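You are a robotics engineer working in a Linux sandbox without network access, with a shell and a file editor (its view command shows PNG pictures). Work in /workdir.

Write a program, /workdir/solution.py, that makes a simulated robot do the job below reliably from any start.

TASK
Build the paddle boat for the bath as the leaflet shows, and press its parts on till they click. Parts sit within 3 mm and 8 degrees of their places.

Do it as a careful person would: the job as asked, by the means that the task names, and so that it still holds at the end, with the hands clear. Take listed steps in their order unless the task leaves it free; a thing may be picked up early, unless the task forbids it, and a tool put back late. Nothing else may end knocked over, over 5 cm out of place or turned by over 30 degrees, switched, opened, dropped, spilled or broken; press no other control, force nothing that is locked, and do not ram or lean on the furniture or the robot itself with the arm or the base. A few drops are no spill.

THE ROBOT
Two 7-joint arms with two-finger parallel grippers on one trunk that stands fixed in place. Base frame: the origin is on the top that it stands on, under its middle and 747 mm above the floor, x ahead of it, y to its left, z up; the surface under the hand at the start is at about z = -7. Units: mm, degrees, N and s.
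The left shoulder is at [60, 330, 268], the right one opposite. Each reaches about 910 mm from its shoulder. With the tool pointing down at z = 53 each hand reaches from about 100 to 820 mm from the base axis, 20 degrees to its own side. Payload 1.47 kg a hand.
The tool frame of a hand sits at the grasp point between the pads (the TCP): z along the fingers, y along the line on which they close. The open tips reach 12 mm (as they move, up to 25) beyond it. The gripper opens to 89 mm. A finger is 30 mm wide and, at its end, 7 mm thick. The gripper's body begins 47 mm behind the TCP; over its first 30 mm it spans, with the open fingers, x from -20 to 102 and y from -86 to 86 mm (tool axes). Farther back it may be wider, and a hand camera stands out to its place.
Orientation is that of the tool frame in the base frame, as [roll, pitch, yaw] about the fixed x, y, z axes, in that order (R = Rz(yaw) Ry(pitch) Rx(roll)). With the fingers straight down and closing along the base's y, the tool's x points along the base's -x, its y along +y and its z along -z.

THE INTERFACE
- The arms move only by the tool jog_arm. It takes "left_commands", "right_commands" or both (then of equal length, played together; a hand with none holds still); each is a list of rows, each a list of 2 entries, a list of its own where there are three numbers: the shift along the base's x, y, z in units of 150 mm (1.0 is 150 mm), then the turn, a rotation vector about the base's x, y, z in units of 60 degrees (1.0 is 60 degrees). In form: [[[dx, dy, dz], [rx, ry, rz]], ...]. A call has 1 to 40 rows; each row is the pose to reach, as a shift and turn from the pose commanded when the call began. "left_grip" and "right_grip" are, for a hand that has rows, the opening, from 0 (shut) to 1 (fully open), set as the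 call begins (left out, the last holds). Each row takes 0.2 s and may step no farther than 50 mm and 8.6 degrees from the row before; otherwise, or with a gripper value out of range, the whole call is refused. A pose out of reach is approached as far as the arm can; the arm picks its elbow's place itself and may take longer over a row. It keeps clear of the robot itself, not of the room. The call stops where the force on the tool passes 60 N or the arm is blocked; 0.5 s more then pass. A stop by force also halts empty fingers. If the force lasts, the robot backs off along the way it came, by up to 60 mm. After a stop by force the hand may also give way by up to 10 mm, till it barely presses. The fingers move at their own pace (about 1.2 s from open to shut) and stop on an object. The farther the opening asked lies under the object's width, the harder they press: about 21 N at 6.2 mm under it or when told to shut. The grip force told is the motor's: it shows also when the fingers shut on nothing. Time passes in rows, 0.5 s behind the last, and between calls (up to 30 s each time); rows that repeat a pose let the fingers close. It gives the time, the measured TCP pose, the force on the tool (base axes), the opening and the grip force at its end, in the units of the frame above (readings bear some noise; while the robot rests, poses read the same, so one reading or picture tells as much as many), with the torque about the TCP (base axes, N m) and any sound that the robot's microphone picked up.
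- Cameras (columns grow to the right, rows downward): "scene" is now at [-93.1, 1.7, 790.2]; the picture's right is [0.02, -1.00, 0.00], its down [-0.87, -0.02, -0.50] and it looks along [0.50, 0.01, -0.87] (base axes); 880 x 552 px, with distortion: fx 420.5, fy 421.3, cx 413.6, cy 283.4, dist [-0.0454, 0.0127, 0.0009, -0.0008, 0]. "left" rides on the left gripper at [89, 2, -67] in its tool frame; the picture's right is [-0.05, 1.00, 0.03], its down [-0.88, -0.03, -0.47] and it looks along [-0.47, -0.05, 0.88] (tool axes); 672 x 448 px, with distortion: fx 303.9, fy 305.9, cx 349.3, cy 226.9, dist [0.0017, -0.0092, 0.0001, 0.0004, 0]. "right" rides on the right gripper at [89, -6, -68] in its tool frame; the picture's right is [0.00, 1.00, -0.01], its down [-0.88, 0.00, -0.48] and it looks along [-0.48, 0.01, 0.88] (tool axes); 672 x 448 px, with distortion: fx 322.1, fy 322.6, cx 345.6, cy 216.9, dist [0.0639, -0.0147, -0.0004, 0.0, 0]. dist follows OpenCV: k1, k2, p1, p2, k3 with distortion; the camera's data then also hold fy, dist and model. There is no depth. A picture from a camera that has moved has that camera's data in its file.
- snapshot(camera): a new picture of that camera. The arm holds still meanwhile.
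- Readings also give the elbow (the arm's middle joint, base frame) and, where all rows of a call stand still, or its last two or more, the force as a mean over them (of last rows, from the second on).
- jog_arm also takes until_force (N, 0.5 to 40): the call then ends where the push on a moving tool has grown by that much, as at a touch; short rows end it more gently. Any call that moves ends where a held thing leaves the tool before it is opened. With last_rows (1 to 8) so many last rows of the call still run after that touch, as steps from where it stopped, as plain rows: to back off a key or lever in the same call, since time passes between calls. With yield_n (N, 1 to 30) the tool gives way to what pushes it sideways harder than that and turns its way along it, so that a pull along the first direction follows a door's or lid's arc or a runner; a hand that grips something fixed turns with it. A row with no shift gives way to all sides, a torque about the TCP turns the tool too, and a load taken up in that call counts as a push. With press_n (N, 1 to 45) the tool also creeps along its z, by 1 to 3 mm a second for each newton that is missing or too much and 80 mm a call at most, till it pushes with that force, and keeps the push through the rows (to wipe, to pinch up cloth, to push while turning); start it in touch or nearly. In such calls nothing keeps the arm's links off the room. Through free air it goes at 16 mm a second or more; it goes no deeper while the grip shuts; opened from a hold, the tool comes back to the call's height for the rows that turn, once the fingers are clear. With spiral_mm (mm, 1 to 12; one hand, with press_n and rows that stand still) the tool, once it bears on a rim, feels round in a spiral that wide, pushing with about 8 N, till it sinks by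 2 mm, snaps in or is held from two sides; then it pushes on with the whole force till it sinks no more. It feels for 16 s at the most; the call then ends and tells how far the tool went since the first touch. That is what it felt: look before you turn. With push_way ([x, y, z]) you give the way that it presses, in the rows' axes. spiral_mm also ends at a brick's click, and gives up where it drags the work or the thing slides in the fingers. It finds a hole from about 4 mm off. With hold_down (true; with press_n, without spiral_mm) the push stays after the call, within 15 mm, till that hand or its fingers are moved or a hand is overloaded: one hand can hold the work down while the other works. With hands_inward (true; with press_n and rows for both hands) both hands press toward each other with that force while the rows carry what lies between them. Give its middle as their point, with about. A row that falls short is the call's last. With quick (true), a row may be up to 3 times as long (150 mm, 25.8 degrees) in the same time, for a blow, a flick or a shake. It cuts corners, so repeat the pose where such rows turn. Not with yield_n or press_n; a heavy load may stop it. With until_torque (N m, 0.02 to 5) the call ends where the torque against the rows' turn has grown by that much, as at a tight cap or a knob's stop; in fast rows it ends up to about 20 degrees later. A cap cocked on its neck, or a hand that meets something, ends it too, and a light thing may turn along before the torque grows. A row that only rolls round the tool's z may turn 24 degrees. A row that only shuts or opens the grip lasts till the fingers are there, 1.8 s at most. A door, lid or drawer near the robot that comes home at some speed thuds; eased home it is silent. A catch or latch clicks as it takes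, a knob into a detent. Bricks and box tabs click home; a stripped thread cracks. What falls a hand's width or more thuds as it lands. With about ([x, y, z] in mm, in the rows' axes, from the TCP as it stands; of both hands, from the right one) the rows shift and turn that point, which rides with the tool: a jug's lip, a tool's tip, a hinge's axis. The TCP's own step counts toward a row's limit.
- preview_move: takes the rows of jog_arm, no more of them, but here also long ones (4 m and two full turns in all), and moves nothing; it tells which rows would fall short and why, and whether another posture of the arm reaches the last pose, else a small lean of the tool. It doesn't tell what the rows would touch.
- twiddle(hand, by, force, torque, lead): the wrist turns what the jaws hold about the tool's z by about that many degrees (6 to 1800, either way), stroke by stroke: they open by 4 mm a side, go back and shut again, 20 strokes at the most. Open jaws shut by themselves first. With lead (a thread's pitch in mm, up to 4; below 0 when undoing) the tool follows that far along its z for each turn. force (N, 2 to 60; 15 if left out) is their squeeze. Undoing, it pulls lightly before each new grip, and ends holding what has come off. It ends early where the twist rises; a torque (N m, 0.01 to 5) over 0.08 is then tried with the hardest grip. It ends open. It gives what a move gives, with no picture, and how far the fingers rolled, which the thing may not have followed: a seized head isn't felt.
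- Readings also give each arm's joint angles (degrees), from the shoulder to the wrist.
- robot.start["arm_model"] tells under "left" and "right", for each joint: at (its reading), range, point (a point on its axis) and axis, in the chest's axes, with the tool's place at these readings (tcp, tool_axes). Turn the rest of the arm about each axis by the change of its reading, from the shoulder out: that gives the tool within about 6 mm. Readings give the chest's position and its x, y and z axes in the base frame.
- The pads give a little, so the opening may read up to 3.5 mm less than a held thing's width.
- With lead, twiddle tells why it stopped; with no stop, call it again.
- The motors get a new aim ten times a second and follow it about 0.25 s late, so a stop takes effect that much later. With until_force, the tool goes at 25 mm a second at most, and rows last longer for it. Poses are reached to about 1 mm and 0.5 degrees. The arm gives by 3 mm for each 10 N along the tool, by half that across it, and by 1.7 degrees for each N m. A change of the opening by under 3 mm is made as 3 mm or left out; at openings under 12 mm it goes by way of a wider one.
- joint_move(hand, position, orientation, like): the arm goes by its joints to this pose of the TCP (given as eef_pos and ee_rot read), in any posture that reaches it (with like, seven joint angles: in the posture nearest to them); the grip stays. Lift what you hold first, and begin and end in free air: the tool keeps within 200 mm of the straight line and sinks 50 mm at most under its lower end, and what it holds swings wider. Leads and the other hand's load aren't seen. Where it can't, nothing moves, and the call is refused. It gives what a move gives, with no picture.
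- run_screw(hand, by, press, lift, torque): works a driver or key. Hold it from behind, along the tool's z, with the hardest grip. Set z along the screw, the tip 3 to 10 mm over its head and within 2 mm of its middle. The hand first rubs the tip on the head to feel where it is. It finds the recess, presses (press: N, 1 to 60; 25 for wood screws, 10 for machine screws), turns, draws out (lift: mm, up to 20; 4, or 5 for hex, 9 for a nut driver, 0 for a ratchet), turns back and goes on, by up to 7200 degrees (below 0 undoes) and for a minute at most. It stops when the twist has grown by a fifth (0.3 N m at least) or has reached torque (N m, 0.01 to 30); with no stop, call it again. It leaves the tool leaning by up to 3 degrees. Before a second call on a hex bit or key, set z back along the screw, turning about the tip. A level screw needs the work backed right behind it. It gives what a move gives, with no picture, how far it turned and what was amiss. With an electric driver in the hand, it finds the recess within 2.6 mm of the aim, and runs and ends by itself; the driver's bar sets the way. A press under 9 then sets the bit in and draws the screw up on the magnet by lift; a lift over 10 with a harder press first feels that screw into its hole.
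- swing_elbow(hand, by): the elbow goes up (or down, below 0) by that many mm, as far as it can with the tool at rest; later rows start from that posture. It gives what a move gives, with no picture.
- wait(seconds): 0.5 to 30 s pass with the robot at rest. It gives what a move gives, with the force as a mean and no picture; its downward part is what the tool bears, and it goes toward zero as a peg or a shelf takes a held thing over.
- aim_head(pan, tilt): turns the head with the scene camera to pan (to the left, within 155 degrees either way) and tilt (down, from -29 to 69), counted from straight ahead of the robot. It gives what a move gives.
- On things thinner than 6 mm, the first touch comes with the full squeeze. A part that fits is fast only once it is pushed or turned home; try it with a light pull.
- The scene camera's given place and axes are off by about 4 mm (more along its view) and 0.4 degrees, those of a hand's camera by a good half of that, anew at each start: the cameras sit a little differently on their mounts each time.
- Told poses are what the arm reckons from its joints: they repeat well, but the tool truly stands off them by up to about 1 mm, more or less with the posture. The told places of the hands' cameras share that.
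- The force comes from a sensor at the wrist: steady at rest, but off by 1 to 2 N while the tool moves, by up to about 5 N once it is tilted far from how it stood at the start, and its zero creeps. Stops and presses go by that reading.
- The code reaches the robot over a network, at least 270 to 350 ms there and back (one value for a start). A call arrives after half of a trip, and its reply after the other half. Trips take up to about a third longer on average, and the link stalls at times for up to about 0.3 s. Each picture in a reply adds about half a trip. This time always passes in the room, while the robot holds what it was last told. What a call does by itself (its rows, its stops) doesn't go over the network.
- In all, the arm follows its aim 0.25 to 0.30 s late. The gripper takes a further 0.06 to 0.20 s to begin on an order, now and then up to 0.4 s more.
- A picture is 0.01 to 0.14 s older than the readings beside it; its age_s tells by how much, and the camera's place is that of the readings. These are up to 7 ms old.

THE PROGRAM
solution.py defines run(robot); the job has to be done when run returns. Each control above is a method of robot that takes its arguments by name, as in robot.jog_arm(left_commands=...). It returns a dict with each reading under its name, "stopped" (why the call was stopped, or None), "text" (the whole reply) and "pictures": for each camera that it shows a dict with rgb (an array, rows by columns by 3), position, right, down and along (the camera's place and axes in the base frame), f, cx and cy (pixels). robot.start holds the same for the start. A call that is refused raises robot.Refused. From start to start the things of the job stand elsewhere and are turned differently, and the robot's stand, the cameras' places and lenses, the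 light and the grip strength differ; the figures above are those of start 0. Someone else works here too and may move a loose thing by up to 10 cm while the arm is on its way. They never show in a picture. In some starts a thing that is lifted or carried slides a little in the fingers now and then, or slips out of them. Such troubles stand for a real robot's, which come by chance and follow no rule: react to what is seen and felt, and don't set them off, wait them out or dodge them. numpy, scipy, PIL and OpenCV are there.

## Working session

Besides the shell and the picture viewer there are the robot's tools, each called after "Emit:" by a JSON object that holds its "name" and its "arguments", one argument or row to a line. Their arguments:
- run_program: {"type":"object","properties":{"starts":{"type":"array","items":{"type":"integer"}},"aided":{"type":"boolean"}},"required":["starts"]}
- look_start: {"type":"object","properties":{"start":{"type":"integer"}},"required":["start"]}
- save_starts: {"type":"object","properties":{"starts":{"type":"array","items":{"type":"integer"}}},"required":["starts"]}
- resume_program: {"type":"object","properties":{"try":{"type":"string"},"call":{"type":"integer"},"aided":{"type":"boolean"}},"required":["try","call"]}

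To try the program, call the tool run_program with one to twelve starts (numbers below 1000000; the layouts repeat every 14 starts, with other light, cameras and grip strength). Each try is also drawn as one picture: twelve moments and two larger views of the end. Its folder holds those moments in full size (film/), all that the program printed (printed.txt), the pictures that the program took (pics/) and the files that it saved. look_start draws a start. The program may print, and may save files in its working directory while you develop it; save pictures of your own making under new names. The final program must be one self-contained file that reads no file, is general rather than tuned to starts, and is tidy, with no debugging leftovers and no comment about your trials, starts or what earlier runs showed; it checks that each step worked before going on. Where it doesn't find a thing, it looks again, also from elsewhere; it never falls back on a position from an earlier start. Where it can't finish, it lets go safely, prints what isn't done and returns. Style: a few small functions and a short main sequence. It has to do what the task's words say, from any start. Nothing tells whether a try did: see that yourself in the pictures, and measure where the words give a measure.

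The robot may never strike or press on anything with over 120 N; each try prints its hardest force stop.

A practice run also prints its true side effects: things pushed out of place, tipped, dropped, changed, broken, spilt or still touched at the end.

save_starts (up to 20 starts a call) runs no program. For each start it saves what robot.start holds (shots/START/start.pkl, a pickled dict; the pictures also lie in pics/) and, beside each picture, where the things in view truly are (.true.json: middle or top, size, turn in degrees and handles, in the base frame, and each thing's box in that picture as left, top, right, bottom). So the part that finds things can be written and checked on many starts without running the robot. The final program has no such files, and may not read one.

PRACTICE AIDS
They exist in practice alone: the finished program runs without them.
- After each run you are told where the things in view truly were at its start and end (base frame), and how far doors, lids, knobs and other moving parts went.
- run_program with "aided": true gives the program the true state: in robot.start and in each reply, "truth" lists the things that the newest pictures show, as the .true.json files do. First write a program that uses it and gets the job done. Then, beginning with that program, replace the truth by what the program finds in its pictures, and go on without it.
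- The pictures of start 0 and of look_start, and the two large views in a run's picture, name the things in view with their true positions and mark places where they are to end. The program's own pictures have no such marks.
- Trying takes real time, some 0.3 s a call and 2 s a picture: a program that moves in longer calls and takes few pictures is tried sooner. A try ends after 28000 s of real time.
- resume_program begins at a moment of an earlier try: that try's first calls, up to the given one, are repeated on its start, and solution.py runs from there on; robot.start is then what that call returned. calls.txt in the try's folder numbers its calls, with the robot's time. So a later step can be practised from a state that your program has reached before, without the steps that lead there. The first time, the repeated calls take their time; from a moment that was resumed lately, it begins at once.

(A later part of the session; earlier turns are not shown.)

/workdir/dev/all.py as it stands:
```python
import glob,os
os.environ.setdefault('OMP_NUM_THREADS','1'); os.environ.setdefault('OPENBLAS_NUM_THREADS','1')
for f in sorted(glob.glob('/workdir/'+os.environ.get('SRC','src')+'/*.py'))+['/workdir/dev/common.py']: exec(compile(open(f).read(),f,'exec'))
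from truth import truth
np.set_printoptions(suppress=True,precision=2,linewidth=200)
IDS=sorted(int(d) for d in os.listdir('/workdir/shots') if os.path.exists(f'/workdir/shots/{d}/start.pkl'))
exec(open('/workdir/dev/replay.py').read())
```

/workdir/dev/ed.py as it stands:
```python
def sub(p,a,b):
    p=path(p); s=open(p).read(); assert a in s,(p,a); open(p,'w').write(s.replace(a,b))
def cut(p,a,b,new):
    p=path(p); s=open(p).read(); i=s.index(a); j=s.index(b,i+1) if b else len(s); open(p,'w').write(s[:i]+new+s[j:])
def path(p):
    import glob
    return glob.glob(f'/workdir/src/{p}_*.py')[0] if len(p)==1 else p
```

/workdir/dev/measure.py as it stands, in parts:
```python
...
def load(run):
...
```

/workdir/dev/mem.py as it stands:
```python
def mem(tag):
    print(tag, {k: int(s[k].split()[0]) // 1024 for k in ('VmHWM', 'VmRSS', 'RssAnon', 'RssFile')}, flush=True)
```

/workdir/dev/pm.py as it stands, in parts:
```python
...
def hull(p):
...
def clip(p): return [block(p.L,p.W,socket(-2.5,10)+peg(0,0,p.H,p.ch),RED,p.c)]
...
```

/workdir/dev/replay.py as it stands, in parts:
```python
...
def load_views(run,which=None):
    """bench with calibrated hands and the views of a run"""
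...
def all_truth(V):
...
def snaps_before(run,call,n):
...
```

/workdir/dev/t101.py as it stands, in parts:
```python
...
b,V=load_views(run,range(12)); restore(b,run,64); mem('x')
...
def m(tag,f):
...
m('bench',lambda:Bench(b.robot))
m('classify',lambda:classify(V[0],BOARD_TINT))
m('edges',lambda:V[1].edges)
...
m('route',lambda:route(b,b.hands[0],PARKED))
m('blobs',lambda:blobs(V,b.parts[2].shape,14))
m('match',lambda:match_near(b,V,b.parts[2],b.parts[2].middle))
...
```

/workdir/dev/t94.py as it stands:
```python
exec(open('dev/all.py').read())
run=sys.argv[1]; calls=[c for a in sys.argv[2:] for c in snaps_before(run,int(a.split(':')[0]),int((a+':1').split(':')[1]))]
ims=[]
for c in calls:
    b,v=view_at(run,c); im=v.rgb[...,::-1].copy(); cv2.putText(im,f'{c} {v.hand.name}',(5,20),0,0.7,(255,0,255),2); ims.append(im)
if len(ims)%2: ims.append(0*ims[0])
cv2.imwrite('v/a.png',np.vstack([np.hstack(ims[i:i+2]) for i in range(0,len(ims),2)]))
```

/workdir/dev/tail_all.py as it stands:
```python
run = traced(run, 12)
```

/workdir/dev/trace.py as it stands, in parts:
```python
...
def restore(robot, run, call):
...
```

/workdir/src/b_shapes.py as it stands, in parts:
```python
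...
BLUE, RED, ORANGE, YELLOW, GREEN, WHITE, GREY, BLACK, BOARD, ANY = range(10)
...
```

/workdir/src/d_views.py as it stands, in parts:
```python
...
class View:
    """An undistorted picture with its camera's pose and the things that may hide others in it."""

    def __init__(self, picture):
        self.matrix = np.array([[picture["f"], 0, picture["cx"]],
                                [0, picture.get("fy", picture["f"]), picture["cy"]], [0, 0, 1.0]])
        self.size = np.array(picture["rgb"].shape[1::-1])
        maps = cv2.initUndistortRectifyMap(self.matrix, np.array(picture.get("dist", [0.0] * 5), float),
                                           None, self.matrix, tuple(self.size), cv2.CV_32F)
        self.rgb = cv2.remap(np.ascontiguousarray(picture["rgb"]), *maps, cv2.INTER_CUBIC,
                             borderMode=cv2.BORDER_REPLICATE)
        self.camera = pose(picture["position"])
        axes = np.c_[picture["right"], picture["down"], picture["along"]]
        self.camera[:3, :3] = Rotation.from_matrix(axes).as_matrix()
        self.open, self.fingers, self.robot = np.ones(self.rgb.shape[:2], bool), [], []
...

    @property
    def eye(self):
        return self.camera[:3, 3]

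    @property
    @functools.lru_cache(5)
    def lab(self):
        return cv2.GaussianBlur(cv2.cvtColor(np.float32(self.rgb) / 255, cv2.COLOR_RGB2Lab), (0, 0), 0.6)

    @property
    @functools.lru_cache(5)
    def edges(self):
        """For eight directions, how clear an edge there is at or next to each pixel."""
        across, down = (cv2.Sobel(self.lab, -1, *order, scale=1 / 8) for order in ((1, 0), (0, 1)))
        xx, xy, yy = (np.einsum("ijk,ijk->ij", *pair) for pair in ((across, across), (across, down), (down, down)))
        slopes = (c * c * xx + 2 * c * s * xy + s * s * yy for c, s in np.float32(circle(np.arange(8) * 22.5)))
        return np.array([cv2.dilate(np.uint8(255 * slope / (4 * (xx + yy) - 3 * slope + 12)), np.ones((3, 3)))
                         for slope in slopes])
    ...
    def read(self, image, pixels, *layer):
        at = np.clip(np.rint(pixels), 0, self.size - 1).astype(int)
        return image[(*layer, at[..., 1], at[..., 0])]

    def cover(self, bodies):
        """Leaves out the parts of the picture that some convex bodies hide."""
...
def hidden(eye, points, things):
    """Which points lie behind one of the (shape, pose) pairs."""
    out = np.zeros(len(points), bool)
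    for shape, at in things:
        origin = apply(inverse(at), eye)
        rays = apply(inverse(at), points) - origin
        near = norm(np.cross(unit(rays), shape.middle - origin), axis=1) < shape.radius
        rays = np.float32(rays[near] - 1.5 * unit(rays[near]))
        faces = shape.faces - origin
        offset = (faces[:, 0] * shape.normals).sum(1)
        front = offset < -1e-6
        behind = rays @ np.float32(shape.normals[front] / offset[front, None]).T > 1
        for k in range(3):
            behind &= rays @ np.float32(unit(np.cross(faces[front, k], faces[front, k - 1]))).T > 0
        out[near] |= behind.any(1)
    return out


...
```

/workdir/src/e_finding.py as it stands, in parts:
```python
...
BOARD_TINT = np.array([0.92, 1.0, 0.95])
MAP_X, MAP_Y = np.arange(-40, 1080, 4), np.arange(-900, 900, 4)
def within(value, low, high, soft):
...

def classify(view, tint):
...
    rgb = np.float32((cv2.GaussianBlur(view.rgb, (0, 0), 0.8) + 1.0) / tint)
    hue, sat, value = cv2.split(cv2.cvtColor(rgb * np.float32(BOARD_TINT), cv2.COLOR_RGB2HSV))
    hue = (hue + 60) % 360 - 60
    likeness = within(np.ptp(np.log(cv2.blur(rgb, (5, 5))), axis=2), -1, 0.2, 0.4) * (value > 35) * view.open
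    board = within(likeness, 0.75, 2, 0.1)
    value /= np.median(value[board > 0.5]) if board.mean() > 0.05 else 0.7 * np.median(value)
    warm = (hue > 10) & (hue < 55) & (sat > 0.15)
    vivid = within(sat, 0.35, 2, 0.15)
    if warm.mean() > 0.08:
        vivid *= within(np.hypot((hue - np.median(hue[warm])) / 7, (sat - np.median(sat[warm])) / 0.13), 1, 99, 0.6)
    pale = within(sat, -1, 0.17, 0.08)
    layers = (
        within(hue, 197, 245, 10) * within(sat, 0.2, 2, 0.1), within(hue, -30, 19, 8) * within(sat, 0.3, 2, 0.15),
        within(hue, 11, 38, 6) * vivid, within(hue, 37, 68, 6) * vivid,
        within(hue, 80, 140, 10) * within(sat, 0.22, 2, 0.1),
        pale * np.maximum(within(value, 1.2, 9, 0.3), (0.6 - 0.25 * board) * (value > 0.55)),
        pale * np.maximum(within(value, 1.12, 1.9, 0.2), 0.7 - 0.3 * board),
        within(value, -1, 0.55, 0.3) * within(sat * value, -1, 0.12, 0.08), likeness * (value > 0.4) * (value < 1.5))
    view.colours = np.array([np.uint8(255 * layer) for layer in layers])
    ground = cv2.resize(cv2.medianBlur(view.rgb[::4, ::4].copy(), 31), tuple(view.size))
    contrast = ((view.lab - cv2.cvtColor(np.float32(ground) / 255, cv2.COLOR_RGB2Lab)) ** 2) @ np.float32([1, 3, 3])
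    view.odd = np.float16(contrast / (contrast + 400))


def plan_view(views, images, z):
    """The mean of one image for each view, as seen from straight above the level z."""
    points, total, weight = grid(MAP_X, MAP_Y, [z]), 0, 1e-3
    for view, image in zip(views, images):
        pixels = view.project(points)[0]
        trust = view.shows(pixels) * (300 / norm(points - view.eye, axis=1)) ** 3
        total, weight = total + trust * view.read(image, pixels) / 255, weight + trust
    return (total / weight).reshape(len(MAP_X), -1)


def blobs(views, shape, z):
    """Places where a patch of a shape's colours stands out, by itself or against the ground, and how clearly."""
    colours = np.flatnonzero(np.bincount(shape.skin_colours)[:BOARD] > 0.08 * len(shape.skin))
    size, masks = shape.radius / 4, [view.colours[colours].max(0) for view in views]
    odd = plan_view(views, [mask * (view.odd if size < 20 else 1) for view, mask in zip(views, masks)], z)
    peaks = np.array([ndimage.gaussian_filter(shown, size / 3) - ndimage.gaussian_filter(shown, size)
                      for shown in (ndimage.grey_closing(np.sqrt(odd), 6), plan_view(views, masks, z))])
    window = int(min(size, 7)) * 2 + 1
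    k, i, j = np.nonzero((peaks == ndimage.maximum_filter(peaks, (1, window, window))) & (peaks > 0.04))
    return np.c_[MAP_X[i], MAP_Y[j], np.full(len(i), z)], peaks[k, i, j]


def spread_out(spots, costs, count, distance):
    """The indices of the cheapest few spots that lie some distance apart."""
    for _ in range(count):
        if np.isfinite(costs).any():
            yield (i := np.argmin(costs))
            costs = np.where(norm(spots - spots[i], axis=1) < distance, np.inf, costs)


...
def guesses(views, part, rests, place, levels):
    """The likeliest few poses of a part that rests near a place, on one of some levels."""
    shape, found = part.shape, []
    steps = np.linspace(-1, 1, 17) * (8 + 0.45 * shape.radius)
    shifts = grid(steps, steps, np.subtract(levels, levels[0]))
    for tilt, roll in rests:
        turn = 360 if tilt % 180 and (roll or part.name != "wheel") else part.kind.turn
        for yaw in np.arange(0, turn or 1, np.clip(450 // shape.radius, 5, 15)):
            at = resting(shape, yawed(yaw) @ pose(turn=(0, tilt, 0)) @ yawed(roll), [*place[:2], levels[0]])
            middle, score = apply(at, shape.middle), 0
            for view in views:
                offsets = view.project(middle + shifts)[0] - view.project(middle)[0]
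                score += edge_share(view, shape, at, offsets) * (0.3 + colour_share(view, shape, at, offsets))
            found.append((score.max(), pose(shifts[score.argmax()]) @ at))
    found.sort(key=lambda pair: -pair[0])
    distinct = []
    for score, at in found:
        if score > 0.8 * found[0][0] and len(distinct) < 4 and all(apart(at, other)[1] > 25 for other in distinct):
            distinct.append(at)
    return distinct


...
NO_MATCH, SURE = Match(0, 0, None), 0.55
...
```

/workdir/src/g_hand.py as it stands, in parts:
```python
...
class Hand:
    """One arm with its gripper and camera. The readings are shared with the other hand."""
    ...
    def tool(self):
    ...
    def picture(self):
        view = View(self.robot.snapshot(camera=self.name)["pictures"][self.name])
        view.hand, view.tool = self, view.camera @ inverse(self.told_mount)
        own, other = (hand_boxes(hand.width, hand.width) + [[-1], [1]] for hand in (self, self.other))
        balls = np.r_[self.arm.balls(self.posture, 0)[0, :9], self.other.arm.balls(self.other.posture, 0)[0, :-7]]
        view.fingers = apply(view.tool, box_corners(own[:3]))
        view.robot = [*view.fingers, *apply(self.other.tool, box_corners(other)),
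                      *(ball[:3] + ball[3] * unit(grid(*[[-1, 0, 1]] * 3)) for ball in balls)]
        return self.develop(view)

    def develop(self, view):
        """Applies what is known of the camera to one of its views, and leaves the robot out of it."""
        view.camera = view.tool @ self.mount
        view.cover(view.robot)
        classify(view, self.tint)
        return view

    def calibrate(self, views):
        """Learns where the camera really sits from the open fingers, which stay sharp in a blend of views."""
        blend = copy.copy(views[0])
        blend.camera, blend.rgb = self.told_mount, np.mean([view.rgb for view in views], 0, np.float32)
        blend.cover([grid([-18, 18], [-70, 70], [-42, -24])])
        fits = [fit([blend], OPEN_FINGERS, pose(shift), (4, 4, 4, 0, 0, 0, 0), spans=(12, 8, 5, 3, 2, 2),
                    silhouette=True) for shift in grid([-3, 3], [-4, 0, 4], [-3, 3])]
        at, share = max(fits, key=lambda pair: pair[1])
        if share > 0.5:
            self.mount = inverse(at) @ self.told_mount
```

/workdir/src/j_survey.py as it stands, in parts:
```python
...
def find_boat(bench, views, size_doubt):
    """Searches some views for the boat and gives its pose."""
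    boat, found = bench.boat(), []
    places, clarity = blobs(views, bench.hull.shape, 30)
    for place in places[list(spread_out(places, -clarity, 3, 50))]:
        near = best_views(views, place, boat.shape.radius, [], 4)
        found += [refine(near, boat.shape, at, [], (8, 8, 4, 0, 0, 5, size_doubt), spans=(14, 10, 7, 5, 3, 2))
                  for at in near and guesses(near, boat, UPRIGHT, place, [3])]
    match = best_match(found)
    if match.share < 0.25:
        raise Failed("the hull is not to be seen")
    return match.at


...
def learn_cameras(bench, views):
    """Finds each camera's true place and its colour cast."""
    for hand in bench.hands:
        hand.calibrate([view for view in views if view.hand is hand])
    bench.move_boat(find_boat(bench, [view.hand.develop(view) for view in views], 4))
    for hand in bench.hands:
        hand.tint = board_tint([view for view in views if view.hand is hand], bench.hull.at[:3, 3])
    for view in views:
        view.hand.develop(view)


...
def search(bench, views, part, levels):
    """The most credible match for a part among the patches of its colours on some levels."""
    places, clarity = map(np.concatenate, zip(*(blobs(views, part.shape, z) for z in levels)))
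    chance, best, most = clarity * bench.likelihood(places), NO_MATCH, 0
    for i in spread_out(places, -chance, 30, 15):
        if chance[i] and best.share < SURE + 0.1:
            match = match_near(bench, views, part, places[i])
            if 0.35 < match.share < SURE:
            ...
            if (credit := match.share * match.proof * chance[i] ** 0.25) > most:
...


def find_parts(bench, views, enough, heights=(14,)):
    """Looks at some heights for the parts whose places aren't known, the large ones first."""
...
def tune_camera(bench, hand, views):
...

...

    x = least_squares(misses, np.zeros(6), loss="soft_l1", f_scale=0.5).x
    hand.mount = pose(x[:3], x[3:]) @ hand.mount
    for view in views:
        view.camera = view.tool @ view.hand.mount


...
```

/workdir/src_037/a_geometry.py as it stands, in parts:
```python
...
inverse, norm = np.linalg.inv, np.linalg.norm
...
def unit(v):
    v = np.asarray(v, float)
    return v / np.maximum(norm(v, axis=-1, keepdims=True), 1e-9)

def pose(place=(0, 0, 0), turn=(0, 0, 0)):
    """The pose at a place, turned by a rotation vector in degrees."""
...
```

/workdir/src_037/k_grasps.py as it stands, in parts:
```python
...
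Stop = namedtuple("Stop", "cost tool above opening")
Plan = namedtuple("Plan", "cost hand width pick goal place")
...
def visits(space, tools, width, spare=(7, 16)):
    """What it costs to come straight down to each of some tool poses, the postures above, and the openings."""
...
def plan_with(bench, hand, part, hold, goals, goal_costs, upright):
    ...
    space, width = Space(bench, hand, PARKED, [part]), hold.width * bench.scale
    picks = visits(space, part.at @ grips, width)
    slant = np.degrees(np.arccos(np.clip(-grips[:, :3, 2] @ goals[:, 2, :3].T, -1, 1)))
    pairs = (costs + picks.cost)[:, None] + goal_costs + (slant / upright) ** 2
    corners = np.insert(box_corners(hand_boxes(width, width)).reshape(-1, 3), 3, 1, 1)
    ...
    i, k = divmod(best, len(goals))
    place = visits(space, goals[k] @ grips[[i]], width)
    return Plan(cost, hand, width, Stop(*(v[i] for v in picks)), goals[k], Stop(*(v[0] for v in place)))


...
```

```bash
cd /workdir && python3 - <<'E'
exec(open('dev/ed.py').read())
sub('d','self.colours = self.odd = self.hand = self.tool = None','self.hand = self.tool = None')
sub('d','''    """An undistorted picture with its camera's pose and the things that may hide others in it."""
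''','''    """An undistorted picture with its camera's pose and the things that may hide others in it.

    The maps that are made from a picture are large, so they are kept only for the few views in use.
    """
''')
sub('d','''    @property
    @functools.lru_cache(5)
    def lab(self):''','''    @property
    def colours(self):
        return classify(self, tuple(self.hand.tint))

    @property
    @functools.lru_cache(5)
    def lab(self):''')
sub('e','''def classify(view, tint):
    """Gives a view its maps of the kit's colours and of what stands out against the ground."""
    rgb = np.float32((cv2.GaussianBlur(view.rgb, (0, 0), 0.8) + 1.0) / tint)
''','''@functools.lru_cache(5)
def classify(view, tint):
    """For each of the kit's colours, how well each pixel of a view matches it (0 to 255)."""
    rgb = (np.float32(cv2.GaussianBlur(view.rgb, (0, 0), 0.8)) + 1) / np.float32(tint)
''')
cut('e','    view.colours = np.array(','\n\ndef plan_view','''    return np.array([np.uint8(255 * layer) for layer in layers])


def oddness(view):
    """How much each pixel stands out against the ground round it (0 to 1)."""
    ground = cv2.resize(cv2.medianBlur(view.rgb[::4, ::4].copy(), 31), tuple(view.size))
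    contrast = (view.lab - cv2.cvtColor(np.float32(ground) / 255, cv2.COLOR_RGB2Lab)) ** 2 @ np.float32([1, 3, 3])
    return contrast / (contrast + 400)
''')
cut('e','def blobs(','\n\ndef spread_out','''def blobs(views, shape, levels):
    """Places where a patch of a shape's colours stands out, by itself or against the ground, and how clearly."""
    colours = np.flatnonzero(np.bincount(shape.skin_colours)[:BOARD] > 0.08 * len(shape.skin))
    size, masks = shape.radius / 4, [view.colours[colours].max(0) for view in views]
    odd = [np.uint8(mask * oddness(view) + 0.5) for view, mask in zip(views, masks)] if size < 20 else masks
    window, found = int(min(size, 7)) * 2 + 1, []
    for z in levels:
        for shown in (ndimage.grey_closing(np.sqrt(plan_view(views, odd, z)), 6), plan_view(views, masks, z)):
            peaks = ndimage.gaussian_filter(shown, size / 3) - ndimage.gaussian_filter(shown, size)
            i, j = np.nonzero((peaks == ndimage.maximum_filter(peaks, window)) & (peaks > 0.04))
            found.append(np.c_[MAP_X[i], MAP_Y[j], np.full(len(i), z), peaks[i, j]])
    found = np.concatenate(found)
    return found[:, :3], found[:, 3]
''')
sub('j','blobs(views, bench.hull.shape, 30)','blobs(views, bench.hull.shape, [30])')
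sub('j','map(np.concatenate, zip(*(blobs(views, part.shape, z) for z in levels)))','blobs(views, part.shape, levels)')
cut('g','        return self.develop(view)','    def calibrate','''        view.camera = view.tool @ self.mount
        view.cover(view.robot)
        return view

    def remount(self, change, views):
        """Corrects the camera's place on the gripper, also for those of some views that it took."""
        self.mount = change @ self.mount
        for view in views:
            view.camera = view.tool @ view.hand.mount

''')
sub('g','''            self.mount = inverse(at) @ self.told_mount''','''            self.remount(inverse(at) @ self.told_mount @ inverse(self.mount), views)''')
sub('j','find_boat(bench, [view.hand.develop(view) for view in views], 4)','find_boat(bench, views, 4)')
sub('j','''    for view in views:
        view.hand.develop(view)
''','')
sub('j','''    hand.mount = pose(x[:3], x[3:]) @ hand.mount
    for view in views:
        view.camera = view.tool @ view.hand.mount
''','''    hand.remount(pose(x[:3], x[3:]), views)
''')
E
grep -n "develop\|\.odd\|classify" src/*.py dev/all.py dev/replay.py dev/common.py dev/t76.py dev/t90.py dev/t91.py dev/t94.py dev/t97.py dev/show.py
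cat >> dev/common.py <<'E'
if not hasattr(Hand,'develop'):
    def _dev(h,v): v.camera=v.tool@h.mount; v.cover(v.robot); return v
    Hand.develop=_dev
E
(timeout 560 python3 dev/t100.py 037_start66 70 2>&1 | cut -c1-200) & cat dev/t90.py dev/t91.py; wait
```

```text
src/d_views.py:31:        return classify(self, tuple(self.hand.tint))
src/e_finding.py:26:def classify(view, tint):
dev/common.py:24:    for v in V[n:]: v.hand.develop(v)
dev/t76.py:6:    overview=lambda b:V[:10]; sweep=lambda b,d:[v.hand.develop(v) for v in V[10:-3]]; look_round=lambda *a:[v.hand.develop(v) for v in V[-3:]]
dev/t90.py:4:b,V=load_views(run,range(len(snaps_before(run,c0,99)))); restore(b,run,c0); V=[v.hand.develop(v) for v in V]
exec(open('dev/all.py').read())
run,name=sys.argv[1:3]
S=pickle.load(open(f'runs/{run}/states.pkl','rb')); c0=min(S)
b,V=load_views(run,range(len(snaps_before(run,c0,99)))); restore(b,run,c0); V=[v.hand.develop(v) for v in V]
t=[t for t in all_truth(V) if name in t['name']][0]; print(t,[h.tint for h in b.hands],b.scale); c=np.array(t['centre']); p=[p for p in b.parts if p.name==name][0]; p.at=None
places,cl=blobs(V,p.shape,b.board[2,3]+14); ch=cl*b.likelihood(places)
print([(round(norm((places[i]-c)[:2])),round(ch[i],3)) for i in spread_out(places,-ch,30,15)])
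m=match_near(b,V,p,c); print(m.share,m.at is not None and truth_error(p.imagined(m.at),[t])[0])
ims=[]
for v in best_views(V,c,p.shape.radius,b.things([p]),4):
    x,y=v.project(c)[0].astype(int); pad=lambda im:cv2.resize(np.pad(im,((100,100),(100,100),(0,0)))[y:y+200,x:x+200],None,fx=2,fy=2)
    cols=np.flatnonzero(np.bincount(p.shape.skin_colours)[:BOARD] > 0.08 * len(p.shape.skin))
    ims.append(np.vstack([pad(v.rgb[...,::-1]),pad(np.dstack([v.colours[cols].max(0)]*3))])); print(v.hand.name,v.rgb[y,x], v.read(v.rgb,v.project(c+UP*12)[0]))
cv2.imwrite('v/a.png',np.hstack(ims))
exec(open('dev/all.py').read())
run,name,call,n=sys.argv[1],sys.argv[2],int(sys.argv[3]),int(sys.argv[4])
cs=snaps_before(run,call,n); b=view_at(run,cs[0])[0]; V=[view_at(run,c)[1] for c in cs]
t=[t for t in all_truth(V) if name in t['name']][0]; print(t,[h.tint for h in b.hands],b.scale); c=np.array(t['centre']); p=[p for p in b.parts if p.name==name and not p.mounted][0]; p.at=None
m=match_near(b,V,p,c,n); print(m.share,m.at is not None and (truth_error(p.imagined(m.at),[t])[0],fit(V,p.shape,m.at,(1,1,1,0,0,0,0),b.things([p]))[1],[colour_share(v,p.shape,m.at,np.zeros((1,2)),b.things([p]))[0] for v in V]))
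ims=[]
for v in V:
    x,y=v.project(c)[0].astype(int)
    cols=np.flatnonzero(np.bincount(p.shape.skin_colours)[:BOARD] > 0.08 * len(p.shape.skin))
    im=v.rgb[...,::-1].copy(); cv2.circle(im,(int(x),int(y)),int(p.shape.radius*330/norm(c-v.eye)),(255,0,255),1)
    ims.append(cv2.resize(np.vstack([im,np.dstack([v.colours[cols].max(0)]*3)]),None,fx=.6,fy=.6)); print(v.hand.name,(v.colours[BOARD]>190).mean())
cv2.imwrite('v/a.png',np.hstack(ims))
loaded {'VmHWM': 102, 'VmRSS': 99, 'RssAnon': 47, 'RssFile': 51}
log {'VmHWM': 127, 'VmRSS': 127, 'RssAnon': 74, 'RssFile': 52}
26 overview 1.1s {'VmHWM': 199, 'VmRSS': 163, 'RssAnon': 105, 'RssFile': 57}
26 learn_cameras 5.5s {'VmHWM': 243, 'VmRSS': 243, 'RssAnon': 183, 'RssFile': 59}
26 find_board 5.7s {'VmHWM': 263, 'VmRSS': 263, 'RssAnon': 203, 'RssFile': 59}
26 find_leaflet 3.0s {'VmHWM': 263, 'VmRSS': 263, 'RssAnon': 203, 'RssFile': 59}
55 sweep 3.2s {'VmHWM': 274, 'VmRSS': 274, 'RssAnon': 214, 'RssFile': 59}
63 measure_hull 0.6s {'VmHWM': 274, 'VmRSS': 274, 'RssAnon': 214, 'RssFile': 59}
63 find_parts 260.1s {'VmHWM': 277, 'VmRSS': 275, 'RssAnon': 214, 'RssFile': 60}
63 tune_camera 2.9s {'VmHWM': 277, 'VmRSS': 276, 'RssAnon': 214, 'RssFile': 61}
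63 tune_camera 1.7s {'VmHWM': 277, 'VmRSS': 276, 'RssAnon': 214, 'RssFile': 61}
63 measure_hull 0.9s {'VmHWM': 277, 'VmRSS': 276, 'RssAnon': 214, 'RssFile': 61}
63 find_parts 0.0s {'VmHWM': 277, 'VmRSS': 276, 'RssAnon': 214, 'RssFile': 61}
63 choose_site 7.0s {'VmHWM': 313, 'VmRSS': 271, 'RssAnon': 210, 'RssFile': 61}
68 locate 4.1s {'VmHWM': 313, 'VmRSS': 271, 'RssAnon': 210, 'RssFile': 61}
68 plan_staging 17.3s {'VmHWM': 352, 'VmRSS': 297, 'RssAnon': 235, 'RssFile': 61}
70 carry 0.1s {'VmHWM': 352, 'VmRSS': 297, 'RssAnon': 235, 'RssFile': 61}
end {'VmHWM': 352, 'VmRSS': 297, 'RssAnon': 235, 'RssFile': 61}
337.762125728
```

```bash
cd /workdir && python3 - <<'E'
exec(open('dev/ed.py').read())
sub('k','''    picks = visits(space, part.at @ grips, width)
''','''    costs += visits(space, part.at @ grips, width).cost
    grips, costs = grips[costs < np.inf], costs[costs < np.inf]
''')
sub('k','pairs = (costs + picks.cost)[:, None]','pairs = costs[:, None]')
sub('k','''    place = visits(space, goals[k] @ grips[[i]], width)
    return Plan(cost, hand, width, Stop(*(v[i] for v in picks)), goals[k], Stop(*(v[0] for v in place)))
''','''    pick, place = map(Stop, *visits(space, np.array([part.at, goals[k]]) @ grips[i], width))
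    return Plan(cost, hand, width, pick, goals[k], place)
''')
sub('dev/t101.py',"m('classify',lambda:classify(V[0],BOARD_TINT))","m('classify',lambda:V[0].colours)")
sub('dev/t101.py',"shape,14)","shape,[14])")
sub('dev/t90.py',"b.board[2,3]+14)","[b.board[2,3]+14])")
E
python3 dev/t101.py & python3 dev/t90.py 037_start126 stack; wait
```

```text
x {'VmHWM': 174, 'VmRSS': 174, 'RssAnon': 119, 'RssFile': 55}
bench kept 13.7 peak 15.1 0.1s
classify kept 2.6 peak 27.3 0.0s
edges kept 5.7 peak 20.4 0.1s
boat kept 3.3 peak 14.8 0.0s
space kept 32.1 peak 37.5 0.1s
viewpoint kept 0.0 peak 38.8 0.3s
route kept 0.0 peak 37.4 0.2s
blobs kept 24.1 peak 47.5 0.9s
{'name': 'smokestack', 'centre': [184.0, 64.0, 12.0], 'size': [25.0, 25.0, 50.0], 'yaw': -68.0, 'tilt': 90, 'foot_top_z': [0.0, 25.0]} [array([0.88, 1.  , 0.8 ]), array([0.88, 1.  , 0.84])] 1.0507330403330186
[(12, np.float64(0.339)), (855, np.float64(0.199)), (884, np.float64(0.194)), (892, np.float64(0.188)), (521, np.float64(0.186)), (311, np.float64(0.185)), (894, np.float64(0.177)), (836, np.float64(0.172)), (385, np.float64(0.149)), (497, np.float64(0.147)), (91, np.float64(0.144)), (381, np.float64(0.137)), (372, np.float64(0.131)), (827, np.float64(0.13)), (857, np.float64(0.127)), (345, np.float64(0.124)), (632, np.float64(0.119)), (108, np.float64(0.119)), (373, np.float64(0.117)), (286, np.float64(0.111)), (206, np.float64(0.11)), (373, np.float64(0.11)), (812, np.float64(0.104)), (212, np.float64(0.104)), (326, np.float64(0.098)), (851, np.float64(0.098)), (878, np.float64(0.095)), (855, np.float64(0.094)), (103, np.float64(0.091)), (963, np.float64(0.087))]
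0.34912894717369775 [-0.34  0.51  0.17]
right [189 179  93] [189 178  91]
left [219 213 105] [216 209  95]
left [212 205 101] [213 207 111]
right [195 185 103] [198 191 117]
match kept 4.6 peak 31.9 5.2s
matchduck kept 4.6 peak 31.9 4.7s
fitboat kept 0.0 peak 14.8 0.7s
sites kept 0.4 peak 2.5 0.6s
stage cabin kept 0.0 peak 46.1 2.5s
stage vent kept 0.2 peak 67.4 26.7s
stage duck kept 0.0 peak 60.7 32.2s
stage mast kept 0.0 peak 43.1 7.5s
y {'VmHWM': 289, 'VmRSS': 252, 'RssAnon': 191, 'RssFile': 60}
```

View /workdir/v/a.png

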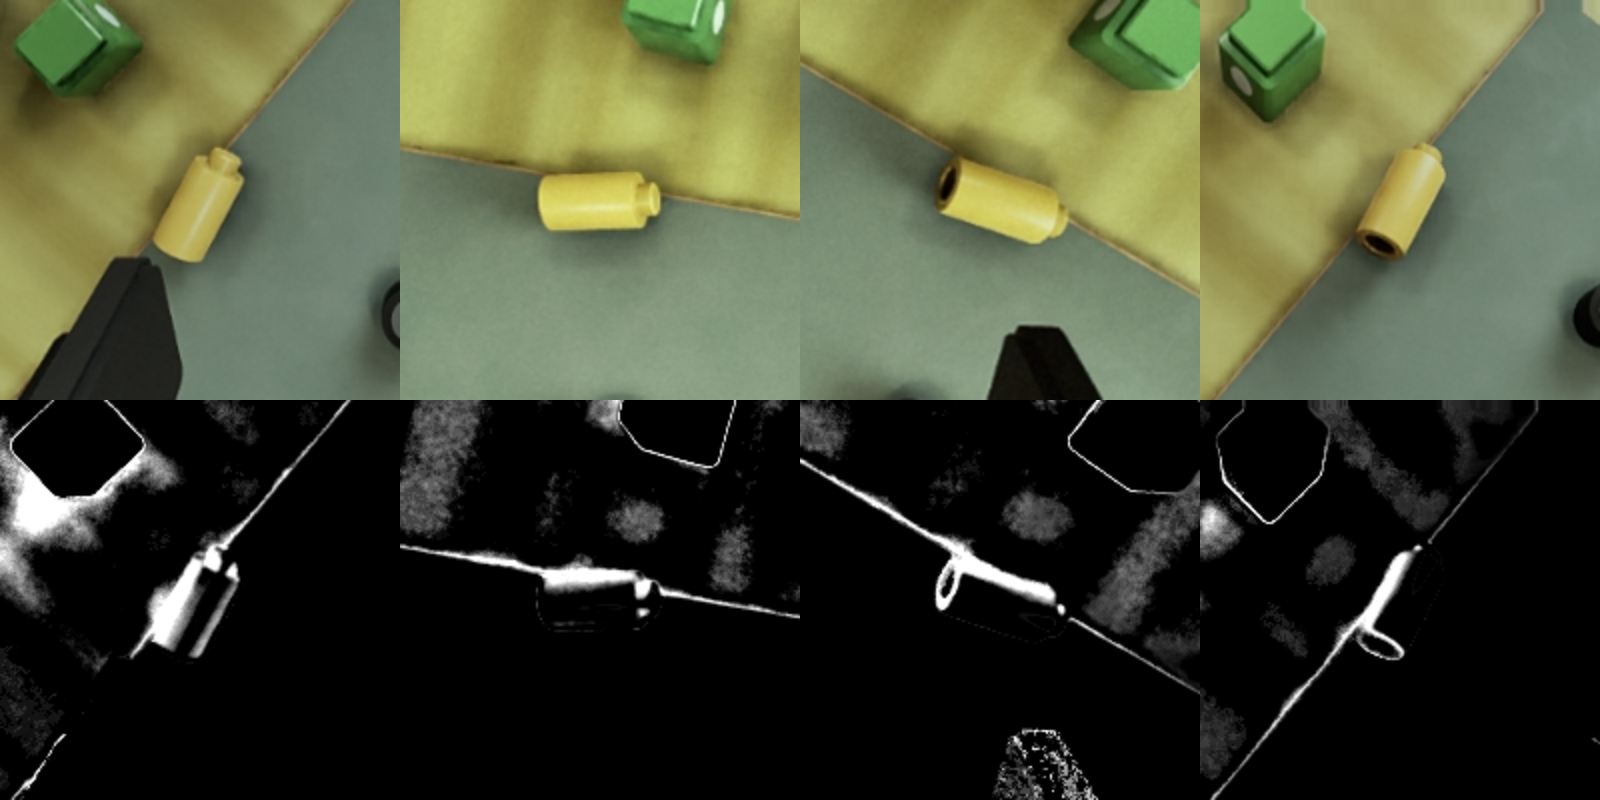

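```bash
cd /workdir && python3 - <<'E'
exec(open('dev/ed.py').read())
sub('e','''        vivid *= within(np.hypot((hue - np.median(hue[warm])) / 7, (sat - np.median(sat[warm])) / 0.13), 1, 99, 0.6)
''','''        unlike_table = np.hypot((hue - np.median(hue[warm])) / 7, (sat - np.median(sat[warm])) / 0.13)
        vivid *= np.maximum(within(unlike_table, 1, 99, 0.6), 0.4)
''')
E
ls runs/037_start71/pics | head -8; ls runs/037_start71/pics | wc -l
(python3 dev/t76.py 037_start126 037_start71 037_start72 037_start73 > /tmp/a.txt 2>&1 &) ; timeout 570 python3 dev/t76.py 037_start75 037_start77 037_start81 2>&1 | tail; cat /tmp/a.txt
```

```text
000_left.json
000_left.png
000_right.json
000_right.png
000_scene.json
000_scene.png
009_left.json
009_left.png
58
037_start75 346s ['clip [0.5 0.3 1.2] L93/0'] weak ['ballast0.47', 'stack0.55'] again ['ballast0.55']
037_start126 288s ['wheel [-0.3 -0.1  0. ] L30/90'] weak [] again []
```

```bash
cd /workdir; cat /tmp/a.txt; pkill -f t76.py; cat > dev/t102.py <<'E'
# profile of the search; lists each candidate
exec(open('dev/all.py').read())
import cProfile,pstats
run=sys.argv[1]
S=pickle.load(open(f'runs/{run}/states.pkl','rb')); c0=min(S)
b,V=load_views(run,range(len(snaps_before(run,c0,99)))); restore(b,run,c0); V=[v.hand.develop(v) for v in V]; T=all_truth(V)
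for p in b.parts[1:]: p.at=None
_m=match_near; L=[]
def match_near(b,v,p,place,*a):
    m=_m(b,v,p,place,*a); L.append(round(m.share*100)); return m
_s=search
def search(b,v,p,l):
    L.clear(); t=time.time(); m=_s(b,v,p,l); print(p.name,f'{time.time()-t:.0f}s',L,flush=True); return m
cProfile.run('find_parts(b,V,0.5)','/tmp/prof'+run)
pstats.Stats('/tmp/prof'+run).sort_stats('tottime').print_stats(16)
pstats.Stats('/tmp/prof'+run).sort_stats('cumtime').print_stats(18)
E
(python3 dev/t102.py 037_start71 > /tmp/a.txt 2>&1 &) ; timeout 570 python3 dev/t102.py 037_start66 2>&1 | cut -c1-180; head -16 /tmp/a.txt
```

```text
037_start126 288s ['wheel [-0.3 -0.1  0. ] L30/90'] weak [] again []
wheel 8s [5, 9, 48, 67]
cabin 81s [57, 8, 9, 0, 15, 12, 0, 14, 8, 15, 12, 12, 13, 6, 11, 11, 5, 4, 3, 7, 6, 6, 0, 8, 2, 0, 1, 9, 16, 0]
wheelhouse 5s [16, 73]
ballast 4s [19, 75]
mast 3s [20, 67]
stack 4s [43, 42, 74]
duck 5s [70]
roof 3s [79]
ring 2s [81]
vent 3s [74]
vent 3s [73]
flag 3s [75]
crown 30s [12, 0, 0, 0, 0, 0, 0, 7, 58, 5, 0, 0, 0, 0, 0, 7, 5, 5, 5, 4, 15, 15, 0, 0, 2, 6, 5, 0, 5, 0]
clip 4s [77]
clip 4s [78]
Tue Jan  5 18:30:30 2027    /tmp/prof037_start66

         75858448 function calls (75858440 primitive calls) in 161.537 seconds

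   Ordered by: internal time
   List reduced from 296 to 16 due to restriction <16>

   ncalls  tottime  percall  cumtime  percall filename:lineno(function)
  1890686   33.295    0.000   33.295    0.000 {method 'reduce' of 'numpy.ufunc' objects}
    66948   17.594    0.000   57.964    0.001 /workdir/src/d_views.py:69(hidden)
   124458    9.126    0.000   16.959    0.000 /workdir/src/d_views.py:54(read)
   481813    6.793    0.000    6.947    0.000 /workdir/src/d_views.py:48(project)
    28542    5.173    0.000   35.478    0.001 /workdir/src/e_finding.py:90(colour_share)
      543    5.135    0.009   21.898    0.040 /workdir/src/e_finding.py:25(classify)
    27408    4.846    0.000   42.003    0.002 /workdir/src/e_finding.py:101(edge_share)
    35316    4.427    0.000   57.760    0.002 /workdir/src/d_views.py:87(outline)
   875284    4.254    0.000   14.837    0.000 /workdir/src/a_geometry.py:32(unit)
   793414    4.018    0.000    4.148    0.000 /workdir/src/a_geometry.py:49(apply)
    20301    3.180    0.000    3.180    0.000 {remap}


Tue Jan  5 18:30:30 2027    /tmp/prof037_start66

         75858448 function calls (75858440 primitive calls) in 161.537 seconds

   Ordered by: cumulative time
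   List reduced from 296 to 18 due to restriction <18>

   ncalls  tottime  percall  cumtime  percall filename:lineno(function)
        1    0.000    0.000  161.537  161.537 {built-in method builtins.exec}
        1    0.000    0.000  161.536  161.536 <string>:1(<module>)
        1    0.000    0.000  161.536  161.536 /workdir/src/j_survey.py:138(find_parts)
       15    0.000    0.000  161.536   10.769 /workdir/dev/t102.py:12(search)
       15    0.002    0.000  161.534   10.769 /workdir/src/j_survey.py:124(search)
       81    0.001    0.000  134.463    1.660 /workdir/dev/t102.py:9(match_near)
       81    0.008    0.000  134.461    1.660 /workdir/src/j_survey.py:111(match_near)
      146    0.546    0.004   76.387    0.523 /workdir/src/e_finding.py:115(guesses)
    66948   17.594    0.000   57.964    0.001 /workdir/src/d_views.py:69(hidden)
    35316    4.427    0.000   57.760    0.002 /workdir/src/d_views.py:87(outline)
      378    0.022    0.000   49.666    0.131 /workdir/src/e_finding.py:147(refine)
    27408    4.846    0.000   42.003    0.002 /workdir/src/e_finding.py:101(edge_share)
      378    0.604    0.002   41.839    0.111 /workdir/src/d_views.py:126(fit)
    28542    5.173    0.000   35.478    0.001 /workdir/src/e_finding.py:90(colour_share)
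  1890686   33.295    0.000   33.295    0.000 {method 'reduce' of 'numpy.ufunc' objects}
       15    0.101    0.007   27.038    1.803 /workdir/src/e_finding.py:67(blobs)
    28932    0.165    0.000   22.063    0.001 /workdir/src/d_views.py:29(colours)


wheel 53s [11, 7, 5, 8, 64, 7, 1, 1, 6, 1, 4, 5, 2, 5, 0, 1, 1, 3, 5, 0, 2, 1, 0, 2, 0, 1, 1, 0, 31, 14]
cabin 83s [61, 5, 12, 8, 6, 21, 11, 9, 14, 12, 10, 17, 8, 0, 10, 17, 0, 11, 12, 10, 3, 5, 0, 3, 21, 14, 16, 0, 0, 15]
wheelhouse 3s [70]
```

```bash
cd /workdir && pkill -f t102.py; python3 - <<'E'
exec(open('dev/ed.py').read())
sub('j','''    for i in spread_out(places, -chance, 30, 15):
        if chance[i] and best.share < SURE + 0.1:''','''    for rank, i in enumerate(spread_out(places, -chance, 30, 15)):
        if chance[i] and best.share < SURE + 0.1 * (rank < 10):''')
cut('d','        near = norm(np.cross(unit(rays)','    return out','''        middle = shape.middle - origin
        near = middle @ middle - (unit(rays) @ middle) ** 2 < shape.radius ** 2
        if near.any():
            rays = np.float32(rays[near] - 1.5 * unit(rays[near])).T
            offset = np.einsum("ij,ij->i", shape.faces[:, 0] - origin, shape.normals)
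            front = offset < -1e-6
            faces = shape.faces[front].transpose(1, 0, 2) - origin
            inside = (np.float32(np.cross(faces, np.roll(faces, 1, 0))) @ rays > 0).all(0)
            out[near] |= (inside & (np.float32(shape.normals[front] / offset[front, None]) @ rays > 1)).any(0)
''')
sub('d','''        at = np.clip(np.rint(pixels), 0, self.size - 1).astype(int)
        return image[(*layer, at[..., 1], at[..., 0])]''','''        x, y = (np.clip(pixels[..., k] + 0.5, 0.0, self.size[k] - 1.0).astype(int) for k in (0, 1))
        return image[(*layer, y, x)]''')
sub('a','''    return v / np.maximum(norm(v, axis=-1, keepdims=True), 1e-9)''','''    return v / np.sqrt(np.einsum("...i,...i", v, v) + 1e-18)[..., None]''')
E
sed -n '/^def hidden/,/^def outline/p' src/d_views.py
(python3 dev/t102.py 037_start71 > /tmp/a.txt 2>&1 &) ; timeout 570 python3 dev/t102.py 037_start66 2>&1 | cut -c1-150 | head -36; head -16 /tmp/a.txt
```

```text
def hidden(eye, points, things):
    """Which points lie behind one of the (shape, pose) pairs."""
    out = np.zeros(len(points), bool)
    for shape, at in things:
        origin = apply(inverse(at), eye)
        rays = apply(inverse(at), points) - origin
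        middle = shape.middle - origin
        near = middle @ middle - (unit(rays) @ middle) ** 2 < shape.radius ** 2
        if near.any():
            rays = np.float32(rays[near] - 1.5 * unit(rays[near])).T
            offset = np.einsum("ij,ij->i", shape.faces[:, 0] - origin, shape.normals)
            front = offset < -1e-6
            faces = shape.faces[front].transpose(1, 0, 2) - origin
            inside = (np.float32(np.cross(faces, np.roll(faces, 1, 0))) @ rays > 0).all(0)
            out[near] |= (inside & (np.float32(shape.normals[front] / offset[front, None]) @ rays > 1)).any(0)
    return out


def outline(view, shape, at, others=(), most=4000, silhouette=False):
wheel 7s [5, 9, 48, 67]
cabin 20s [57, 8, 9, 0, 15, 12, 0, 14, 8, 15]
wheelhouse 4s [16, 73]
ballast 3s [19, 75]
mast 3s [20, 67]
stack 3s [43, 42, 74]
duck 4s [70]
roof 3s [79]
ring 2s [81]
vent 3s [74]
vent 3s [73]
flag 3s [75]
crown 6s [12, 0, 0, 0, 0, 0, 0, 7, 58, 5]
clip 2s [77]
clip 3s [78]
Tue Jan  5 18:33:30 2027    /tmp/prof037_start66

         13377129 function calls (13377121 primitive calls) in 67.394 seconds

   Ordered by: internal time
   List reduced from 301 to 16 due to restriction <16>

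   ncalls  tottime  percall  cumtime  percall filename:lineno(function)
   395111   17.330    0.000   17.330    0.000 {method 'reduce' of 'numpy.ufunc' objects}
      466    4.347    0.009   18.704    0.040 /workdir/src/e_finding.py:25(classify)
   220958    4.128    0.000    4.197    0.000 /workdir/src/d_views.py:48(project)
    29200    4.009    0.000    9.979    0.000 /workdir/src/d_views.py:69(hidden)
    54481    3.804    0.000    5.978    0.000 /workdir/src/d_views.py:54(read)
    12141    2.163    0.000   11.549    0.001 /workdir/src/e_finding.py:90(colour_share)
    11580    2.115    0.000   13.957    0.001 /workdir/src/e_finding.py:101(edge_share)
   204612    1.968    0.000    1.968    0.000 {built-in method numpy._core._multiarray_umath.c_einsum}
    15492    1.819    0.000   14.543    0.001 /workdir/src/d_views.py:87(outline)
     1323    1.783    0.001    1.783    0.001 {cvtColor}
   367970    1.763    0.000    1.823    0.000 /workdir/src/a_geometry.py:49(apply)
    10041    1.598    0.000    1.598    0.000 {remap}
     7922    1.514    0.000    1.815    0.000 /workdir/src/e_finding.py:9(within)
wheel 16s [11, 7, 5, 8, 64, 7, 1, 1, 6, 1]
cabin 26s [61, 5, 12, 8, 6, 21, 11, 9, 14, 12]
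wheelhouse 3s [70]
ballast 10s [63, 29, 21, 0, 17, 24, 17, 29, 29, 16]
mast 8s [42, 45, 14, 21, 16, 43, 46, 18, 21, 50, 46, 14, 76]
stack 3s [39, 39, 65]
```

```bash
cd /workdir && pkill -f t102.py; python3 - <<'E'
exec(open('dev/ed.py').read())
sub('e','''    likeness = within(np.ptp(np.log(cv2.blur(rgb, (5, 5))), axis=2), -1, 0.2, 0.4) * (value > 35) * view.open
''','''    likeness = within(np.ptp(np.log(cv2.split(cv2.blur(rgb, (5, 5)))), 0), -1, 0.2, 0.4) * (value > 35) * view.open
''')
E
(python3 dev/t76.py 037_start72 037_start73 > /tmp/a.txt 2>&1 &) ; timeout 560 python3 dev/t100.py 037_start66 130 2>&1 | cut -c1-160; sleep 45; cat /tmp/a.txt; ./build.sh dev/recorder.py dev/trace.py dev/tail_all.py; awk 'length>120' src/*.py
```

```text
loaded {'VmHWM': 102, 'VmRSS': 99, 'RssAnon': 47, 'RssFile': 51}
log {'VmHWM': 127, 'VmRSS': 127, 'RssAnon': 74, 'RssFile': 52}
26 overview 1.0s {'VmHWM': 199, 'VmRSS': 162, 'RssAnon': 105, 'RssFile': 57}
26 learn_cameras 4.4s {'VmHWM': 275, 'VmRSS': 259, 'RssAnon': 199, 'RssFile': 59}
26 find_board 4.2s {'VmHWM': 275, 'VmRSS': 264, 'RssAnon': 204, 'RssFile': 59}
26 find_leaflet 2.6s {'VmHWM': 275, 'VmRSS': 264, 'RssAnon': 204, 'RssFile': 59}
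55 sweep 2.9s {'VmHWM': 275, 'VmRSS': 268, 'RssAnon': 209, 'RssFile': 59}
63 measure_hull 0.6s {'VmHWM': 279, 'VmRSS': 279, 'RssAnon': 219, 'RssFile': 59}
63 find_parts 77.2s {'VmHWM': 280, 'VmRSS': 280, 'RssAnon': 219, 'RssFile': 60}
63 tune_camera 1.5s {'VmHWM': 284, 'VmRSS': 284, 'RssAnon': 222, 'RssFile': 61}
63 tune_camera 0.8s {'VmHWM': 284, 'VmRSS': 284, 'RssAnon': 222, 'RssFile': 61}
63 measure_hull 0.6s {'VmHWM': 284, 'VmRSS': 284, 'RssAnon': 222, 'RssFile': 61}
63 find_parts 0.0s {'VmHWM': 284, 'VmRSS': 284, 'RssAnon': 222, 'RssFile': 61}
63 choose_site 6.7s {'VmHWM': 300, 'VmRSS': 300, 'RssAnon': 239, 'RssFile': 61}
68 locate 2.7s {'VmHWM': 300, 'VmRSS': 300, 'RssAnon': 239, 'RssFile': 61}
68 plan_staging 14.3s {'VmHWM': 317, 'VmRSS': 302, 'RssAnon': 240, 'RssFile': 61}
79 carry 0.2s {'VmHWM': 317, 'VmRSS': 302, 'RssAnon': 240, 'RssFile': 61}
84 choose_site 6.8s {'VmHWM': 317, 'VmRSS': 302, 'RssAnon': 240, 'RssFile': 61}
100 find_parts 2.4s {'VmHWM': 317, 'VmRSS': 296, 'RssAnon': 235, 'RssFile': 61}
112 locate 18.8s {'VmHWM': 317, 'VmRSS': 296, 'RssAnon': 235, 'RssFile': 61}
112 plan_staging 14.2s {'VmHWM': 317, 'VmRSS': 291, 'RssAnon': 229, 'RssFile': 61}
128 carry 0.4s {'VmHWM': 317, 'VmRSS': 291, 'RssAnon': 229, 'RssFile': 61}
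130 locate 0.8s {'VmHWM': 317, 'VmRSS': 296, 'RssAnon': 235, 'RssFile': 61}
end {'VmHWM': 317, 'VmRSS': 296, 'RssAnon': 235, 'RssFile': 61}
175.521839531
2153 solution.py
```

```bash
cd /workdir && sleep 100; cat /tmp/a.txt; ps aux | grep -c t76; cat runs/037_start72/trace.txt | cut -c1-150
```

```text
037_start72 227s [] weak ['cabin0.54', 'ballast0.48', 'duck0.54', 'flag0.51', 'crown0.54'] again ['ballast0.55']
2
62    fit_boat 0.56 [56, 56, 56] [ 0.2 -1.1 -4. ] [ 0.   0.  -0.1] err [-0.2  0.4 -0.3] lean 0/0
62    search cabin 27 0.54 err [-0.3  0.7  1.8] lean 1/0
62    search ballast 27 0.48 err [-1.3  0.6 -0.8] lean 2/0
62    search flag 27 0.51 err [ 0.7  0.3 -0.3] lean 92/90
62    search crown 27 0.54 err [-1.2 -0.1 -0.4] lean 1/0
62    fit_boat 0.64 [64, 64, 64] [ 0.2  0.1 -0.1] [0. 0. 0.] err [-0.   0.5 -0.3] lean 0/0
62    settle cabin 0.61 [ 0.8  0.1 -1.9] [ 0.1 -1.2  0.4] err [ 0.1  0.7 -0.1] lean 1/0
62    settle vent 0.76 [ 0.  -0.   1.6] [ 0.3 -3.2 -0.9] err [ 0.2  0.8 -0.4] lean 85/83
62    settle ring 0.91 [ 0.4 -0.1 -1.7] [ 0.  -0.1 -1.3] err [-0.   1.  -0.5] lean 2/0
62    settle roof 0.85 [ 0.6 -0.4 -2. ] [-2.6 -0.4  0.6] err [ 0.1  0.7 -0.2] lean 5/0
62    settle duck 0.58 [-0.7 -2.1 -3.1] [ 0.9 -0.1 -1.4] err [-0.8 -0.5 -1.7] lean 100/100
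62    settle duck 0.51 [ 2.4 -1.5 -0.8] [-1.1  1.1 12.4] err [-1.3 -0.4 -2.1] lean 97/100
62    settle duck 0.56 [ 2.6 -0.9  0. ] [ 1.3 11.6  9.3] err [-1.1 -1.  -2.7] lean 101/100
62    settle duck 0.55 [ 2.5 -0.8  0.1] [ 1.  12.3 -6.5] err [-1.1 -1.1 -2.8] lean 102/100
62    settle duck 0.58 [ 2.7 -0.6  0.1] [  1.5   0.6 -15.4] err [-1.  -1.  -2.3] lean 100/100
62    settle duck 0.49 [ 2.4 -1.1 -1. ] [ -0.   -6.5 -11.6] err [-1.5 -0.3 -0.9] lean 93/100
62    settle duck 0.53 [ 2.8 -0.9 -0.4] [ -1.4 -10.    4.6] err [-1.1 -0.3 -1.1] lean 95/100
62 CHECKPOINT hull
```

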